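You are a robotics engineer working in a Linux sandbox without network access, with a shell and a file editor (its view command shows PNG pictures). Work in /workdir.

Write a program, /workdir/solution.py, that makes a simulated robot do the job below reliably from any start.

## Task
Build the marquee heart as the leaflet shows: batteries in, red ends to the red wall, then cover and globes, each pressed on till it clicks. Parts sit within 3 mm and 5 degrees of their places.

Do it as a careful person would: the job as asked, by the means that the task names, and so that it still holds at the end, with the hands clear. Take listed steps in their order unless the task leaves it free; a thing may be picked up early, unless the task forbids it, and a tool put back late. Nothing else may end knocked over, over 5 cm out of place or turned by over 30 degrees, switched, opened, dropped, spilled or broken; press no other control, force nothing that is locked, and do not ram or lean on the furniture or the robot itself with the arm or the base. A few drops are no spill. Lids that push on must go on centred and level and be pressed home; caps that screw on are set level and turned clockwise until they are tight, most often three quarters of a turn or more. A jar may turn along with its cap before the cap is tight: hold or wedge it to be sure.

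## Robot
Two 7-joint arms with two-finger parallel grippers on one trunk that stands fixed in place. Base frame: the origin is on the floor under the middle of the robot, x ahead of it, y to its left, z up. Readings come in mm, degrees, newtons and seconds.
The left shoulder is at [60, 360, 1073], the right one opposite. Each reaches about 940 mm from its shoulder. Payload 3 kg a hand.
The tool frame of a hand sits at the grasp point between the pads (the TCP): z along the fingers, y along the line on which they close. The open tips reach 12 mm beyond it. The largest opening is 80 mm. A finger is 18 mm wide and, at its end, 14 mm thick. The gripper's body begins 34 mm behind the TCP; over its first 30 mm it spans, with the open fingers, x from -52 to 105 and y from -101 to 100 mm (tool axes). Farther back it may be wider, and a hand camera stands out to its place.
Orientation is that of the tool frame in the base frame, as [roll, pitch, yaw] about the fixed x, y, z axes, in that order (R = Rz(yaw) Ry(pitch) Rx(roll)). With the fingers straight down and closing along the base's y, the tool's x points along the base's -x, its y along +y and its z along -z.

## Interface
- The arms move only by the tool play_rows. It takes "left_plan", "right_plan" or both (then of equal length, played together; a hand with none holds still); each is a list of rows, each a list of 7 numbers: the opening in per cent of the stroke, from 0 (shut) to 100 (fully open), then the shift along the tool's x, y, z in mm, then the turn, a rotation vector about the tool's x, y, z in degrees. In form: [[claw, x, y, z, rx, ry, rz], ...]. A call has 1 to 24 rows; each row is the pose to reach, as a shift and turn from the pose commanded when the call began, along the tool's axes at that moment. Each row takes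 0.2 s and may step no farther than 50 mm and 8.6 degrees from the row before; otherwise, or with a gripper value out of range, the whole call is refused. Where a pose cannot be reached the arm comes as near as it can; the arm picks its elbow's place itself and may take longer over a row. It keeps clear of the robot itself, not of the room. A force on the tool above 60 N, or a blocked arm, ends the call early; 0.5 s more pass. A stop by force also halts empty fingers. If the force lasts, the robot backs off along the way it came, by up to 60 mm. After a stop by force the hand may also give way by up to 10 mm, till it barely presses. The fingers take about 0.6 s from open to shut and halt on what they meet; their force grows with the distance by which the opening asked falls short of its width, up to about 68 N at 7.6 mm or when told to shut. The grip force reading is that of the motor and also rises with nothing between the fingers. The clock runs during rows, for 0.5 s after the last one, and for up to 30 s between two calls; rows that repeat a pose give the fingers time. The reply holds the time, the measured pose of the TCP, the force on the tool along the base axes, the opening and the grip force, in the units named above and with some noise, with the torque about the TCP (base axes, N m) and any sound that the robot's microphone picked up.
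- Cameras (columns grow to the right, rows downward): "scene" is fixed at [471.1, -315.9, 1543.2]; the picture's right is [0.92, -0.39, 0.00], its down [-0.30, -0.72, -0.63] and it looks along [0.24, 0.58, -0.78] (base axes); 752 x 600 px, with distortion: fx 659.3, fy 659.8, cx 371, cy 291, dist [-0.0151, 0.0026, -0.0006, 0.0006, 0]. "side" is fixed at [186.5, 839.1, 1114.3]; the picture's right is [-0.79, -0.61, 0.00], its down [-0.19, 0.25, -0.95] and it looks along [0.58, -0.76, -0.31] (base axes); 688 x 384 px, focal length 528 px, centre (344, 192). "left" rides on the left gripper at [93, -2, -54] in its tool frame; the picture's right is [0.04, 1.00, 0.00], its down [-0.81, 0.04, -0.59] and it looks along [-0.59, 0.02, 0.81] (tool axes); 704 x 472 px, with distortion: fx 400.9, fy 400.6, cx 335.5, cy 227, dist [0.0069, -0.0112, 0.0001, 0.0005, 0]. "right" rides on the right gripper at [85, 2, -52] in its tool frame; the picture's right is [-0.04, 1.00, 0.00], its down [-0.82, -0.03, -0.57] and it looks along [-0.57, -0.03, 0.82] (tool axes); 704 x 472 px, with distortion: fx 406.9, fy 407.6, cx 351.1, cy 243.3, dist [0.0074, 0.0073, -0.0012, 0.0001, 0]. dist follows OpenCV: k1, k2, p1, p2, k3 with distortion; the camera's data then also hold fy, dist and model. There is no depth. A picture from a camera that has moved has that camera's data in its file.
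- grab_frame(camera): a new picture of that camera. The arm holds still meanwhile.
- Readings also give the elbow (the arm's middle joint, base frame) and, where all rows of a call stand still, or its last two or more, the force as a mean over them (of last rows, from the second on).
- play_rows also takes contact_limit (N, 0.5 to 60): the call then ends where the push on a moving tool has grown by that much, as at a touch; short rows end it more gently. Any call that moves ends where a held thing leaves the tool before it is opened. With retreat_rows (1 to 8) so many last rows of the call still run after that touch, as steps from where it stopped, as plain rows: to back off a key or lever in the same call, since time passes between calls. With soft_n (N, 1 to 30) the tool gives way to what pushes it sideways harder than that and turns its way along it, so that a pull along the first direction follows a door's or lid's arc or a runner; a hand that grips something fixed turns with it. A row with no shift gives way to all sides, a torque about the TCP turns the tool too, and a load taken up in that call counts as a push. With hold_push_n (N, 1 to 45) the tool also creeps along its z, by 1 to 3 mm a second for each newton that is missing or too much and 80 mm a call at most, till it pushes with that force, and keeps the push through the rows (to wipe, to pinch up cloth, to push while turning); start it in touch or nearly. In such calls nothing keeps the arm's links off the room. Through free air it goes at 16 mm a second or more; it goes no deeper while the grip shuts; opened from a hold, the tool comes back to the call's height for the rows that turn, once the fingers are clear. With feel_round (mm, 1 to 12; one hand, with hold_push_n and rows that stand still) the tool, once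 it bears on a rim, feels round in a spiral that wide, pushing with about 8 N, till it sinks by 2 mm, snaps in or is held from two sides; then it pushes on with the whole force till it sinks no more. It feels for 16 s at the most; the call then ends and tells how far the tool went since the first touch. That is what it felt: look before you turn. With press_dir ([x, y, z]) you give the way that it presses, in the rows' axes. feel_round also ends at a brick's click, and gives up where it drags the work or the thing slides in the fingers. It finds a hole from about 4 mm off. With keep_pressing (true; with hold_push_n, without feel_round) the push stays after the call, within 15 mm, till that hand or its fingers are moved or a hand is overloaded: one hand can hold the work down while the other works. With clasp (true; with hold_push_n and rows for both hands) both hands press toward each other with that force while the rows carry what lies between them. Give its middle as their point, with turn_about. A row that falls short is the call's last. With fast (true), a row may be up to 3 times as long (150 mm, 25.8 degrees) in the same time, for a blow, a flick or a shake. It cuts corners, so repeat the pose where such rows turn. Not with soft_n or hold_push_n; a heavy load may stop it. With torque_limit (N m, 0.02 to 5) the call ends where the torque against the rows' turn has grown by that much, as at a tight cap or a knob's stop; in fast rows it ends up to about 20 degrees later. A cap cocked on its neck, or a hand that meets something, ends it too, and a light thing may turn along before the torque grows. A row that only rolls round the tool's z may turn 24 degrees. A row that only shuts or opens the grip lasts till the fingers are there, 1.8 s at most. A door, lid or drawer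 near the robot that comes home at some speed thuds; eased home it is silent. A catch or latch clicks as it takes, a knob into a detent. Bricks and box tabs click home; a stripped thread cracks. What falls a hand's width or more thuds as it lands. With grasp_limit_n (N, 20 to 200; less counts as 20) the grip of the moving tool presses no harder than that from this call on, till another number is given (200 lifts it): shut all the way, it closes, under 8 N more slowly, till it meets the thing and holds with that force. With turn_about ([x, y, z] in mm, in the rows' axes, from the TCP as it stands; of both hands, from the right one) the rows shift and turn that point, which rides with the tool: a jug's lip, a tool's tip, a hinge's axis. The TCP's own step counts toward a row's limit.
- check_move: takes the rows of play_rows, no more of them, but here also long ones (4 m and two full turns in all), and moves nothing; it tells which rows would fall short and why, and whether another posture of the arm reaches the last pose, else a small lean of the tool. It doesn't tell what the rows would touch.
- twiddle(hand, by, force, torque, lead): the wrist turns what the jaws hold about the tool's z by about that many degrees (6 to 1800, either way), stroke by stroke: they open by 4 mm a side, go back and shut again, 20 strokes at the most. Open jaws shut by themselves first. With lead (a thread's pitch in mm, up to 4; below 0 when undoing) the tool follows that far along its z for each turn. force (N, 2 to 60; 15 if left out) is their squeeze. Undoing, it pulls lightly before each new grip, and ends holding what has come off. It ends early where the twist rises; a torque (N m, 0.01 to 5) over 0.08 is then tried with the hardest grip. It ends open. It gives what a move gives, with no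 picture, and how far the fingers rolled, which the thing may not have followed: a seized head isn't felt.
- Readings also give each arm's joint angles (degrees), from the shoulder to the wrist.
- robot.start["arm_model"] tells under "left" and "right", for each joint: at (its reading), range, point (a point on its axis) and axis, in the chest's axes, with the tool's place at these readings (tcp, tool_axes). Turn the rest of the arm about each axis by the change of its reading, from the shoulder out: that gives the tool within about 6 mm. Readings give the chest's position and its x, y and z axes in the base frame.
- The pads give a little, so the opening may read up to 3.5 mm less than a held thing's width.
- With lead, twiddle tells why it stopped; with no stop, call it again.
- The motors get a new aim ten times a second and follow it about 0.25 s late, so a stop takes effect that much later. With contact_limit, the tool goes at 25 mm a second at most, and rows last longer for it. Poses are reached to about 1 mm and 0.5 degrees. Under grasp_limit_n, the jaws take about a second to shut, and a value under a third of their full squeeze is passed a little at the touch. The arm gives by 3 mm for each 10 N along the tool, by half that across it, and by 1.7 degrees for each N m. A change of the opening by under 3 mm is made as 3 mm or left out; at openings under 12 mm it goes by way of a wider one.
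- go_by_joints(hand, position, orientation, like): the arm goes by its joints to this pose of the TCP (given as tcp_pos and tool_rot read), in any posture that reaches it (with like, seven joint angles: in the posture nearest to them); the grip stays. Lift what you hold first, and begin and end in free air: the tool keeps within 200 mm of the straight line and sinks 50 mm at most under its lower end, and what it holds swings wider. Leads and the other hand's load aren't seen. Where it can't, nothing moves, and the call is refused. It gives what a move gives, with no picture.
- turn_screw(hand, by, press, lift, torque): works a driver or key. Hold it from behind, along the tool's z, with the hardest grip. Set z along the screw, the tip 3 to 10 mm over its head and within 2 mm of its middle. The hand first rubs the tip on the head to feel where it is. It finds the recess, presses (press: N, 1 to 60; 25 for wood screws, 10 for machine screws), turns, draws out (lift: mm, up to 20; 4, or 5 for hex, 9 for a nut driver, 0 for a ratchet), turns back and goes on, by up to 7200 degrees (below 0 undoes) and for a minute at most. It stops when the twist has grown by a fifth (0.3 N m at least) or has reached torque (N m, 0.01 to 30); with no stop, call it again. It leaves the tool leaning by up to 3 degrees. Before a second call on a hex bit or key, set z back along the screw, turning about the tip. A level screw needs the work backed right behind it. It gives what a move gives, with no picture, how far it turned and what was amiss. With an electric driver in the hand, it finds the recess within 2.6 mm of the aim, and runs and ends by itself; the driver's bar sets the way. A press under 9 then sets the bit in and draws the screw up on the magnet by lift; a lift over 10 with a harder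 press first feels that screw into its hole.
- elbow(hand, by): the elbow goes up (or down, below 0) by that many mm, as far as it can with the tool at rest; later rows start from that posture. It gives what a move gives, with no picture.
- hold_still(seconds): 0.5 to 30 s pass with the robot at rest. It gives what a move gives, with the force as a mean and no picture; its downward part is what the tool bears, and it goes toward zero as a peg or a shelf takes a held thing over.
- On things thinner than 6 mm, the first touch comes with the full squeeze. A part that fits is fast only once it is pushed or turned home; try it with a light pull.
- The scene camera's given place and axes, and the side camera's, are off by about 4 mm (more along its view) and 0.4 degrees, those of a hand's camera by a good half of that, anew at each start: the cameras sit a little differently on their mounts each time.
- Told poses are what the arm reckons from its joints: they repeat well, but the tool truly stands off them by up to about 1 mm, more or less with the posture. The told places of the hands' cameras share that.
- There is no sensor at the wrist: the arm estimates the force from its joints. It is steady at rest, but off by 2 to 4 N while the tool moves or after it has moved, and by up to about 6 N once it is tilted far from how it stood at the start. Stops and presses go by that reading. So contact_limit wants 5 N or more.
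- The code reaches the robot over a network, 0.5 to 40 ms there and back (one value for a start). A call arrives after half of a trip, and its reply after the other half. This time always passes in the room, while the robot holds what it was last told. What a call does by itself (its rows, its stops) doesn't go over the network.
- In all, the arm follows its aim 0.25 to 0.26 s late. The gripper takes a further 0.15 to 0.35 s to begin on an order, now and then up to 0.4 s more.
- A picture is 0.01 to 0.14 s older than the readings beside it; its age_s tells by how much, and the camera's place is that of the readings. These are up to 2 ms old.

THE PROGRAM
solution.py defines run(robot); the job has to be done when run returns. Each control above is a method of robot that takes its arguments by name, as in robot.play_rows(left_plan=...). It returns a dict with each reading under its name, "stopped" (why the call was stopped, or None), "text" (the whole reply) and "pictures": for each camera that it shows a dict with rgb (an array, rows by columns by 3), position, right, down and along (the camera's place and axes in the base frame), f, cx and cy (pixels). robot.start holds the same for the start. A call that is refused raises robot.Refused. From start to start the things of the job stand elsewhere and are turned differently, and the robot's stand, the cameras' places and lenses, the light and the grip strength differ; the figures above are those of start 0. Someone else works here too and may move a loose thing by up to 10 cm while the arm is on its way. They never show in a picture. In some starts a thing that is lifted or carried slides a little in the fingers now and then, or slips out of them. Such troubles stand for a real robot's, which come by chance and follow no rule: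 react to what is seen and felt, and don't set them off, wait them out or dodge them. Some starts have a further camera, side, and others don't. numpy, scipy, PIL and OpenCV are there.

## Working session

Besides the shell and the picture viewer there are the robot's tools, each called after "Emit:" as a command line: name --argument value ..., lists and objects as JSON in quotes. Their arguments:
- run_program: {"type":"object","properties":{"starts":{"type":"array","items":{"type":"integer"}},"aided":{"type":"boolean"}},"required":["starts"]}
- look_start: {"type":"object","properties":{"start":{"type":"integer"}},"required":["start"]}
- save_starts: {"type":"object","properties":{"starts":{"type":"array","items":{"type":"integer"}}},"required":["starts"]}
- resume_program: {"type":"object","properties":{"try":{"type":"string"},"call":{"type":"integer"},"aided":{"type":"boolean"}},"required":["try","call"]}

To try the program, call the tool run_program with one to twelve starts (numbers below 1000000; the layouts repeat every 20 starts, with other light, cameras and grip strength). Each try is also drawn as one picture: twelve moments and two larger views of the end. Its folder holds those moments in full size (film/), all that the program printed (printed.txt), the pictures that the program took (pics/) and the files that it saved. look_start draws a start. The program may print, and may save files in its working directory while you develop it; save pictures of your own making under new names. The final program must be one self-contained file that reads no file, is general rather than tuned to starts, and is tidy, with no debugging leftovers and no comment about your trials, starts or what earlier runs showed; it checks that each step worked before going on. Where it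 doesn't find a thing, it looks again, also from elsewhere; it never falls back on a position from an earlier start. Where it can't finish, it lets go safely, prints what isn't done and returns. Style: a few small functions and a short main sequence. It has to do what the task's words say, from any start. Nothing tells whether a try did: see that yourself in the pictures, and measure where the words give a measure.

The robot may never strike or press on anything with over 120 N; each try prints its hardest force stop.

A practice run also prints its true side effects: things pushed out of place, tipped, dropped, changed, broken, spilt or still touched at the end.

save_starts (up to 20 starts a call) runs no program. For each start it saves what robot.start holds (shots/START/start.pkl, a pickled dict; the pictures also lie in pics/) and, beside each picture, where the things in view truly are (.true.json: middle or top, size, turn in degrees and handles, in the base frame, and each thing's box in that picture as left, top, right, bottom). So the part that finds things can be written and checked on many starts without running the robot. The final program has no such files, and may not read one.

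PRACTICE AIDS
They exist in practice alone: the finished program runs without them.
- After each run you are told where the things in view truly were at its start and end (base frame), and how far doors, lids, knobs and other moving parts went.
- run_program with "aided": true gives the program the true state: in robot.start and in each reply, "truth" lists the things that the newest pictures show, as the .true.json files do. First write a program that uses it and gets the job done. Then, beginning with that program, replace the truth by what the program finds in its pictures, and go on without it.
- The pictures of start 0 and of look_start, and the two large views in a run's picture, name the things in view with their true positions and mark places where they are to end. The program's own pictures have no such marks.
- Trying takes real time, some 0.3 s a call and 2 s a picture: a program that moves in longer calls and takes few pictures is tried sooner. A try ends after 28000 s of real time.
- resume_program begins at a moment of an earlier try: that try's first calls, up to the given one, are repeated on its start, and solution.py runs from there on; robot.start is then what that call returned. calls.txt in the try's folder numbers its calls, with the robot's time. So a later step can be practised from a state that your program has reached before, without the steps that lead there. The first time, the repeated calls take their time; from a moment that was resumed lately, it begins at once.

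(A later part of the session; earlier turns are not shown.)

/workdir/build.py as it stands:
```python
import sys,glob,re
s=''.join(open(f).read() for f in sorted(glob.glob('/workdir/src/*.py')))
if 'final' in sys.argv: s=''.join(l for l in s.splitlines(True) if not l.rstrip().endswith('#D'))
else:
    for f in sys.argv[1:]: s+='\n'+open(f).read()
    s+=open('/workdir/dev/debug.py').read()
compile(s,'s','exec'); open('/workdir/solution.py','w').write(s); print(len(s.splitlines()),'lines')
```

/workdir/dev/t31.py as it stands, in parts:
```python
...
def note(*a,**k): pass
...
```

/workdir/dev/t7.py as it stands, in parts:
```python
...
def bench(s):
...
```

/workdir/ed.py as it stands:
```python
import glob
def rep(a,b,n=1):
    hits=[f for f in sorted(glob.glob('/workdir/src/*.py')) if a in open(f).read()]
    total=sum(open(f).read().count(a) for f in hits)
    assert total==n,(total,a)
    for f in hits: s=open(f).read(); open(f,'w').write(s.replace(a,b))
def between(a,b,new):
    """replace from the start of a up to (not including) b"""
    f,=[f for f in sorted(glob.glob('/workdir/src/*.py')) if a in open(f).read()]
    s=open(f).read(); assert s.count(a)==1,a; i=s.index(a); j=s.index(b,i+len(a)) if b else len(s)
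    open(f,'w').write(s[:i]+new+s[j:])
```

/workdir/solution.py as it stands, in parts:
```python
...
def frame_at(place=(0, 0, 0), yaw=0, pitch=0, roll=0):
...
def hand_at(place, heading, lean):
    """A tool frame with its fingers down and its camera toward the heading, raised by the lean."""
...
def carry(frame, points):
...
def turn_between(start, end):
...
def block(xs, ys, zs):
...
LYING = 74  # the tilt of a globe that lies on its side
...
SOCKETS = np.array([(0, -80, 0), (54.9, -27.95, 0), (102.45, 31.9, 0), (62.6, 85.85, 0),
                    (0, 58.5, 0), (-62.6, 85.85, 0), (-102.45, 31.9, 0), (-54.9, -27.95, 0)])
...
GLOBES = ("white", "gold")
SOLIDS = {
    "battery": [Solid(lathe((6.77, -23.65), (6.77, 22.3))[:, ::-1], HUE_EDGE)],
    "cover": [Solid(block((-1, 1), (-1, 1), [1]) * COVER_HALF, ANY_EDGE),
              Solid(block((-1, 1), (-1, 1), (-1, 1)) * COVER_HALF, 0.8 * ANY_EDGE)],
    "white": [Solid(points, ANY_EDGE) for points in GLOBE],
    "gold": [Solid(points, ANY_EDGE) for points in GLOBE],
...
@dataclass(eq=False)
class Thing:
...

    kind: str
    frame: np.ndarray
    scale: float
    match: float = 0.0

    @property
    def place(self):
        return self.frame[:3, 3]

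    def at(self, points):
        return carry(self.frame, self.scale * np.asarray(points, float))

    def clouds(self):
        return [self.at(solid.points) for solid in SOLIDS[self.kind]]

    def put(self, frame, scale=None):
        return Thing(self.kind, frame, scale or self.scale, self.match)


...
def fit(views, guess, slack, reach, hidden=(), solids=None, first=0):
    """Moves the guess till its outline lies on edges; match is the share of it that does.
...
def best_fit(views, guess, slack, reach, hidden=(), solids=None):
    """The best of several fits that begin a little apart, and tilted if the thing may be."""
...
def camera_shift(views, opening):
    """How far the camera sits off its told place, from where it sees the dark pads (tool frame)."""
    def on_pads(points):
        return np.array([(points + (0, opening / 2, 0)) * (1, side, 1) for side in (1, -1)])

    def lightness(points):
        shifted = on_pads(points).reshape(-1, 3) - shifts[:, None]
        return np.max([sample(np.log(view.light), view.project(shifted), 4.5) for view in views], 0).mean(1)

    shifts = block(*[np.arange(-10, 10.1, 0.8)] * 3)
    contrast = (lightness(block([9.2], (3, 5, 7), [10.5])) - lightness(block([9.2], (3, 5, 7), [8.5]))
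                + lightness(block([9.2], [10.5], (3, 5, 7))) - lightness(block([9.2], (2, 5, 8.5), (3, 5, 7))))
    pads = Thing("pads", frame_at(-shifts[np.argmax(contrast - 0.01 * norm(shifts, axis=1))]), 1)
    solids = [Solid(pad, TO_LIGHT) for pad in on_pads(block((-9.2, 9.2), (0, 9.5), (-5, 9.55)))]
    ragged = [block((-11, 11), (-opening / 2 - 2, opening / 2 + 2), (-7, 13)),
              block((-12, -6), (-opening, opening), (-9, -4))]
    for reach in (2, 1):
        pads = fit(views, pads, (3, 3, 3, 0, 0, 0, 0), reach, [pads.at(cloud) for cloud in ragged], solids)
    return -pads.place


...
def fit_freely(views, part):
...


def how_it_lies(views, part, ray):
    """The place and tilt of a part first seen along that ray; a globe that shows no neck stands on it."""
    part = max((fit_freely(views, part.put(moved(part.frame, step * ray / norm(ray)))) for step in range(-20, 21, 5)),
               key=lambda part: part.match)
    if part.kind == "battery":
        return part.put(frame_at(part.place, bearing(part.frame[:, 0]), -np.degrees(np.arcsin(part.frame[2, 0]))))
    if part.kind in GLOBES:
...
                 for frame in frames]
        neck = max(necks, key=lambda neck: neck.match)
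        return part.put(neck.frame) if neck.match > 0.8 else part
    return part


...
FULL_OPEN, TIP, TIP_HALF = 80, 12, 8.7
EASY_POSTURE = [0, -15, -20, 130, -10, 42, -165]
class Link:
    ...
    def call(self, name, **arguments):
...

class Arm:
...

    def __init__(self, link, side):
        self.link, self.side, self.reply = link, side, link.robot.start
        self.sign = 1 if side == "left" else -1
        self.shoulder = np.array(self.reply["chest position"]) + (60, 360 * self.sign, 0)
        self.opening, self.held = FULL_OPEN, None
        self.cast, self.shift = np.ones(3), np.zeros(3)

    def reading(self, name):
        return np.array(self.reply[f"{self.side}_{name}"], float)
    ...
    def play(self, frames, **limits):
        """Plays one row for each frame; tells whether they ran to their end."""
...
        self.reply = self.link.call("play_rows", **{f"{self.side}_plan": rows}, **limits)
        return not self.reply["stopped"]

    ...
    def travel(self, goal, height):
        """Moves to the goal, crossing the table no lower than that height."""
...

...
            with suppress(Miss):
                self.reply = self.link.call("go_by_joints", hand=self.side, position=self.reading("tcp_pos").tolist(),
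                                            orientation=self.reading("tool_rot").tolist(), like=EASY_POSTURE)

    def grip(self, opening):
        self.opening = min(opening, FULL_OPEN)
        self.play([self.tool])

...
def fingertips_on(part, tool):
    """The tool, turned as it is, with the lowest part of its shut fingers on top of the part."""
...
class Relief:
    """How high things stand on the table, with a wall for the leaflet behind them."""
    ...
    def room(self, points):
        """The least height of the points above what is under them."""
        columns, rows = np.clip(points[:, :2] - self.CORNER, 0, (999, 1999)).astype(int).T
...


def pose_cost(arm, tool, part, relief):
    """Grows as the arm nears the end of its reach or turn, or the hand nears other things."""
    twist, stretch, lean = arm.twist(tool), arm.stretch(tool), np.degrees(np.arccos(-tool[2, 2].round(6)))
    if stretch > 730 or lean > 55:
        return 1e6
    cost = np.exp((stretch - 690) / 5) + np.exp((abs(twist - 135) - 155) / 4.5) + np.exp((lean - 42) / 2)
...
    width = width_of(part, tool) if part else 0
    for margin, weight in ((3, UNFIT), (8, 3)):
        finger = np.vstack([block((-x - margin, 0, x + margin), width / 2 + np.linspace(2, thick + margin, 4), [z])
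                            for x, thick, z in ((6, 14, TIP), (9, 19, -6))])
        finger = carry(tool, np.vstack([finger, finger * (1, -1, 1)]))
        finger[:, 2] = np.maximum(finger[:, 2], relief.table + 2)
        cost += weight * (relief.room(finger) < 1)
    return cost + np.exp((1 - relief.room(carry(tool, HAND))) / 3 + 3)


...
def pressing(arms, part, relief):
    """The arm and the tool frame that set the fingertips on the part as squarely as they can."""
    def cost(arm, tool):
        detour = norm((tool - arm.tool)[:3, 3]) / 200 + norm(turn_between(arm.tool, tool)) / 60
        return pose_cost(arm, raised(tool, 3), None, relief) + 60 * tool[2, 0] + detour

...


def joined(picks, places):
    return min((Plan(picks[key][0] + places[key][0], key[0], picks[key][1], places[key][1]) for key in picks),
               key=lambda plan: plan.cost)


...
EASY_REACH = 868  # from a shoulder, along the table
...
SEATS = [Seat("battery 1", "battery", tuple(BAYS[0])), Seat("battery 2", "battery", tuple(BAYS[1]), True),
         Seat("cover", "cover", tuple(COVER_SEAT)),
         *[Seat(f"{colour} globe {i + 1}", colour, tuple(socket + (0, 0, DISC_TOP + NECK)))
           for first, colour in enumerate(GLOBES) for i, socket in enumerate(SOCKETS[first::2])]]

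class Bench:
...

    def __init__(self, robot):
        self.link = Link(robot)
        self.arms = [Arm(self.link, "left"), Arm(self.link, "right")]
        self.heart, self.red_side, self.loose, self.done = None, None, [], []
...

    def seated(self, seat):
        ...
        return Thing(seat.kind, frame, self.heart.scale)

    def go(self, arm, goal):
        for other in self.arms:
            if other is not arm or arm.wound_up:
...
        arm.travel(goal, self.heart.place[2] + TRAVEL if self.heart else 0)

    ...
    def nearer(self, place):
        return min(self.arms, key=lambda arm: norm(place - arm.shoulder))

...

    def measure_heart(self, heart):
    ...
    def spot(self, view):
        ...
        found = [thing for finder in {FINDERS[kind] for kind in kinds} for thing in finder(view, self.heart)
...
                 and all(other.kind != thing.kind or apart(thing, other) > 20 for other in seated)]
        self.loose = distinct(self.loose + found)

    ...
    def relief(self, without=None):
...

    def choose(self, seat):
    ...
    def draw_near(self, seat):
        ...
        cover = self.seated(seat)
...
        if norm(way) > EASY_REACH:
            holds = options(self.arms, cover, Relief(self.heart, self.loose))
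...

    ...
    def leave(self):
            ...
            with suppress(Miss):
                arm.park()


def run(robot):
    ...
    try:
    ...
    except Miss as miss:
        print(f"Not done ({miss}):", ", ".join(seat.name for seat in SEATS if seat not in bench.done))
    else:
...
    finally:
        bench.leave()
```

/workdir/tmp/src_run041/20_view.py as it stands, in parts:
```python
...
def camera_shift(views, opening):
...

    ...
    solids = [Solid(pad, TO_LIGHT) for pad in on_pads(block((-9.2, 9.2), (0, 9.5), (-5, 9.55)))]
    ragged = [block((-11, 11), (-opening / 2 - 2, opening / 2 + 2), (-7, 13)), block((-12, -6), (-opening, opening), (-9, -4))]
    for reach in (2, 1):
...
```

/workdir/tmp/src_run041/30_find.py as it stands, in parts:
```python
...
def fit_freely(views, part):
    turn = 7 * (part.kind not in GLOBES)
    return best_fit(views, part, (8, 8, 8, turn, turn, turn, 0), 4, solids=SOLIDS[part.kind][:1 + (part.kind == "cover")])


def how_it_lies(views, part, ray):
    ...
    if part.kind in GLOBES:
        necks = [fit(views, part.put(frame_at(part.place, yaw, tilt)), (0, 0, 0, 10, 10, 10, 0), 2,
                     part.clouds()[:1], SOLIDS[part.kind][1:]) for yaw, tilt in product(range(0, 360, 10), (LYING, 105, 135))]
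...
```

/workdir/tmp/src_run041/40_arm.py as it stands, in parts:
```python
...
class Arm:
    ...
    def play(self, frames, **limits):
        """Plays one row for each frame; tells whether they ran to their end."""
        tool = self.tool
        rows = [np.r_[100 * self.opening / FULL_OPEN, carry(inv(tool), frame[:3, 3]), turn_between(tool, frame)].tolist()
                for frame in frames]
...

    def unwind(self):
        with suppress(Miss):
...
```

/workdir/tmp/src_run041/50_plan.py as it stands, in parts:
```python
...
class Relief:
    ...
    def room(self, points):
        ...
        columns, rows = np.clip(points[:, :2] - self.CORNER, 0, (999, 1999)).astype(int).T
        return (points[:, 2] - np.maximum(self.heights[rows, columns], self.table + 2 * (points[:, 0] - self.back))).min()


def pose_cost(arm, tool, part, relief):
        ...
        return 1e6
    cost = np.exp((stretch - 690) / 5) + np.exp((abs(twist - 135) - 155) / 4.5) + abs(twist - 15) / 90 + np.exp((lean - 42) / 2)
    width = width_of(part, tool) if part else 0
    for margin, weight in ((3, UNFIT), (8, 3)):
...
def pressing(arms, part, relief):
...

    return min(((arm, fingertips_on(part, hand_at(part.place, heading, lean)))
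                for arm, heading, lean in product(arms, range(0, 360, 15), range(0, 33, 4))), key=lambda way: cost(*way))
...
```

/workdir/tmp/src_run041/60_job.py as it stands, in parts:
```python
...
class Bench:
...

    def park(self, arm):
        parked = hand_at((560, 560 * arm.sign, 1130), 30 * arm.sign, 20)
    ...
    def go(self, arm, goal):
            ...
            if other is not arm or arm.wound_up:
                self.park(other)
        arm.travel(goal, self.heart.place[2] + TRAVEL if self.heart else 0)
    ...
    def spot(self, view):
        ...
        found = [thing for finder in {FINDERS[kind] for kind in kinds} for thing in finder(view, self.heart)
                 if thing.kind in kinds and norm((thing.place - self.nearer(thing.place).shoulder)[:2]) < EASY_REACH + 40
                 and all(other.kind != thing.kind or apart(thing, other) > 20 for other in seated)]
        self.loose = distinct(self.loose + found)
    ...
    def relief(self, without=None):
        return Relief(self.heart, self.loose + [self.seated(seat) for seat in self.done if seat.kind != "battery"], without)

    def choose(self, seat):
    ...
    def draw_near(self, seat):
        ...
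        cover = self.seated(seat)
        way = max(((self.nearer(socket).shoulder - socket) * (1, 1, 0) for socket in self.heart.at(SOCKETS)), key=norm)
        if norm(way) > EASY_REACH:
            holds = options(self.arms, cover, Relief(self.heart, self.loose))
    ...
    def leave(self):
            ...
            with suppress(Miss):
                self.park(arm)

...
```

```bash
cd /workdir && python3 - <<'E'
from ed import *
rep('''(-7, 13)), block((-12, -6), (-opening, opening), (-9, -4))]''','''(-7, 13)),
              block((-12, -6), (-opening, opening), (-9, -4))]''')
rep('''    turn = 7 * (part.kind not in GLOBES)
    return best_fit(views, part, (8, 8, 8, turn, turn, turn, 0), 4, solids=SOLIDS[part.kind][:1 + (part.kind == "cover")])
''','''    turn, solids = (0, SOLIDS[part.kind][:1]) if part.kind in GLOBES else (7, SOLIDS[part.kind])
    return best_fit(views, part, (8, 8, 8, turn, turn, turn, 0), 4, solids=solids)
''')
between("        necks = [fit(views, part.put(frame_at(part.place, yaw, tilt))","        neck = max(necks",'''        frames = [frame_at(part.place, yaw, tilt) for yaw, tilt in product(range(0, 360, 10), (LYING, 105, 135))]
        necks = [fit(views, part.put(frame), (0, 0, 0, 10, 10, 10, 0), 2, part.clouds()[:1], SOLIDS[part.kind][1:])
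                 for frame in frames]
''')
between('''        tool = self.tool
        rows = [np.r_[100''','''        self.reply = self.link.call("play_rows"''','''        tool, claw = self.tool, 100 * self.opening / FULL_OPEN
        rows = [np.r_[claw, carry(inv(tool), frame[:3, 3]), turn_between(tool, frame)].tolist() for frame in frames]
''')
rep('''        return (points[:, 2] - np.maximum(self.heights[rows, columns], self.table + 2 * (points[:, 0] - self.back))).min()
''','''        leaflet = self.table + 2 * (points[:, 0] - self.back)
        return (points[:, 2] - np.maximum(self.heights[rows, columns], leaflet)).min()
''')
rep('''/ 4.5) + abs(twist - 15) / 90 + np.exp((lean - 42) / 2)
''','''/ 4.5) + np.exp((lean - 42) / 2)
    cost += abs(twist - 15) / 90
''')
between("    return min(((arm, fingertips_on(part, hand_at(part.place, heading, lean)))","\n\ndef joined",'''    ways = [(arm, fingertips_on(part, hand_at(part.place, heading, lean)))
            for arm, heading, lean in product(arms, range(0, 360, 15), range(0, 33, 4))]
    return min(ways, key=lambda way: cost(*way))
''')
rep('''                 if thing.kind in kinds and norm((thing.place - self.nearer(thing.place).shoulder)[:2]) < EASY_REACH + 40
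''','''                 if thing.kind in kinds and norm(self.to_shoulder(thing.place)) < EASY_REACH + 40
''')
rep('''        return min(self.arms, key=lambda arm: norm(place - arm.shoulder))
''','''        return min(self.arms, key=lambda arm: norm(place - arm.shoulder))

    def to_shoulder(self, place):
        return (self.nearer(place).shoulder - place) * (1, 1, 0)
''')
rep('''        way = max(((self.nearer(socket).shoulder - socket) * (1, 1, 0) for socket in self.heart.at(SOCKETS)), key=norm)
''','''        way = max(map(self.to_shoulder, self.heart.at(SOCKETS)), key=norm)
''')
rep('''        return Relief(self.heart, self.loose + [self.seated(seat) for seat in self.done if seat.kind != "battery"], without)
''','''        seated = [self.seated(seat) for seat in self.done if seat.kind != "battery"]
        return Relief(self.heart, self.loose + seated, without)
''')
between("    def park(self, arm):","    def go(self, arm, goal):","")
rep("self.park(other)","other.park()")
rep("self.park(arm)","arm.park()")
between("    def unwind(self):","    def grip(self",'''    def park(self):
        """Goes out of the way, and there takes an easy posture again if the arm has wound up."""
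        parked = hand_at((560, 560 * self.sign, 1130), 30 * self.sign, 20)
        if norm((parked - self.tool)[:3, 3]) > 20:
            self.travel(parked, 880)
        if self.wound_up:
            with suppress(Miss):
                self.reply = self.link.call("go_by_joints", hand=self.side, position=self.reading("tcp_pos").tolist(),
                                            orientation=self.reading("tool_rot").tolist(), like=EASY_POSTURE)
            note("** unwound", self.side, self.reading("joint angles"), self.reading("tcp_pos"))  #D

''')
rep('''class Arm:
''','''class Arm:
    """One arm with its gripper and camera; held is the part in its jaws, in the tool frame."""

''')
rep('''class Bench:
''','''class Bench:
    """What is known of the things on the table, and the steps that both arms take on them."""

''')
rep('''class Thing:
    kind''','''class Thing:
    """A thing at its place; match tells how well its outline fitted the pictures."""

    kind''')
rep('''        print(f"Not done ({miss}):", ", ".join(seat.name for seat in SEATS if seat not in bench.done))
    bench.leave()''','''        print(f"Not done ({miss}):", ", ".join(seat.name for seat in SEATS if seat not in bench.done))
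    else:
        print(f"Done: all {len(bench.done)} parts have clicked home.")
    finally:
        bench.leave()''')
E
python3 build.py final; awk 'length>120' solution.py; grep -n "note(\|#D\|unwind" solution.py; tail -32 solution.py; grep -n "#" solution.py | grep -v -- "-----"; cp -r src tmp/src_run042; md5sum solution.py
```

```text
1184 lines
        """Raises both hands and measures their cameras on the way to the parking places."""
        for arm in self.arms:
            arm.move(hand_at((560, 330 * arm.sign, 1120), 180, 0))
        for arm in self.arms:
            arm.calibrate([hand_at((x, y * arm.sign, 1130), heading * arm.sign, lean)
                           for x, y, heading, lean in ((620, 330, 130, 0), (660, 400, 80, 15), (560, 560, 30, 20))])

    def leave(self):
        for arm in self.arms:
            if arm.held:
                with suppress(Miss):
                    self.put_down(arm, self.home)
        for arm in self.arms:
            with suppress(Miss):
                arm.park()


def run(robot):
    bench = Bench(robot)
    try:
        bench.wake()
        bench.survey()
        for seat in SEATS:
            bench.insist(bench.install, seat)
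            if seat.kind == "cover":
                bench.insist(bench.draw_near, seat)
    except Miss as miss:
        print(f"Not done ({miss}):", ", ".join(seat.name for seat in SEATS if seat not in bench.done))
    else:
        print(f"Done: all {len(bench.done)} parts have clicked home.")
    finally:
        bench.leave()
78:# The kit at its nominal size; the cameras measure its true scale. The heart's frame lies on the
79:# table under its middle, with y toward the notch. A battery's x points to its red end. A globe's
80:# origin is the middle of its ball, with the neck along -z.
83:LYING = 74  # the tilt of a globe that lies on its side
93:# A solid is a convex cloud of points. Its edge tells how light, redness and yellowness change
94:# across its outline: one row for a change of known sign, several for any change.
671:# height: of the grasp point above the part's middle; turns: the headings at which the jaws fit the
672:# part; period: the turn after which the part looks the same; leans: the best first.
679:UNFIT = 100  # the cost from which a plan is not safe to play
799:TRAVEL = 105  # the height above the table at which a hand crosses it
800:EASY_REACH = 868  # from a shoulder, along the table
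802:HELD_PUSH, HARDEST_PUSH = 20, 52  # newtons; the jaws hold the first, the second takes the fingertips
804:# Heights above the seat: where a part comes to its mouth, above which it has not found it, and
805:# where a battery rests before it is pressed.
811:# The steps in the leaflet's order. A cramped seat has no room for the fingers beside its part.
826:        self.home = self.astray = None  # where the part in work came from, and where it left the hand
1073:            arm.settle(raised(arm.tool, 3.5))  # so that the opening jaw passes over the neighbour
e0066d41f5044eb7350d8ab01f341c66  solution.py
```

```bash
cd /workdir && md5sum solution.py && ls runs | tail -2
```

```text
e0066d41f5044eb7350d8ab01f341c66  solution.py
041_start266
041_start267
```

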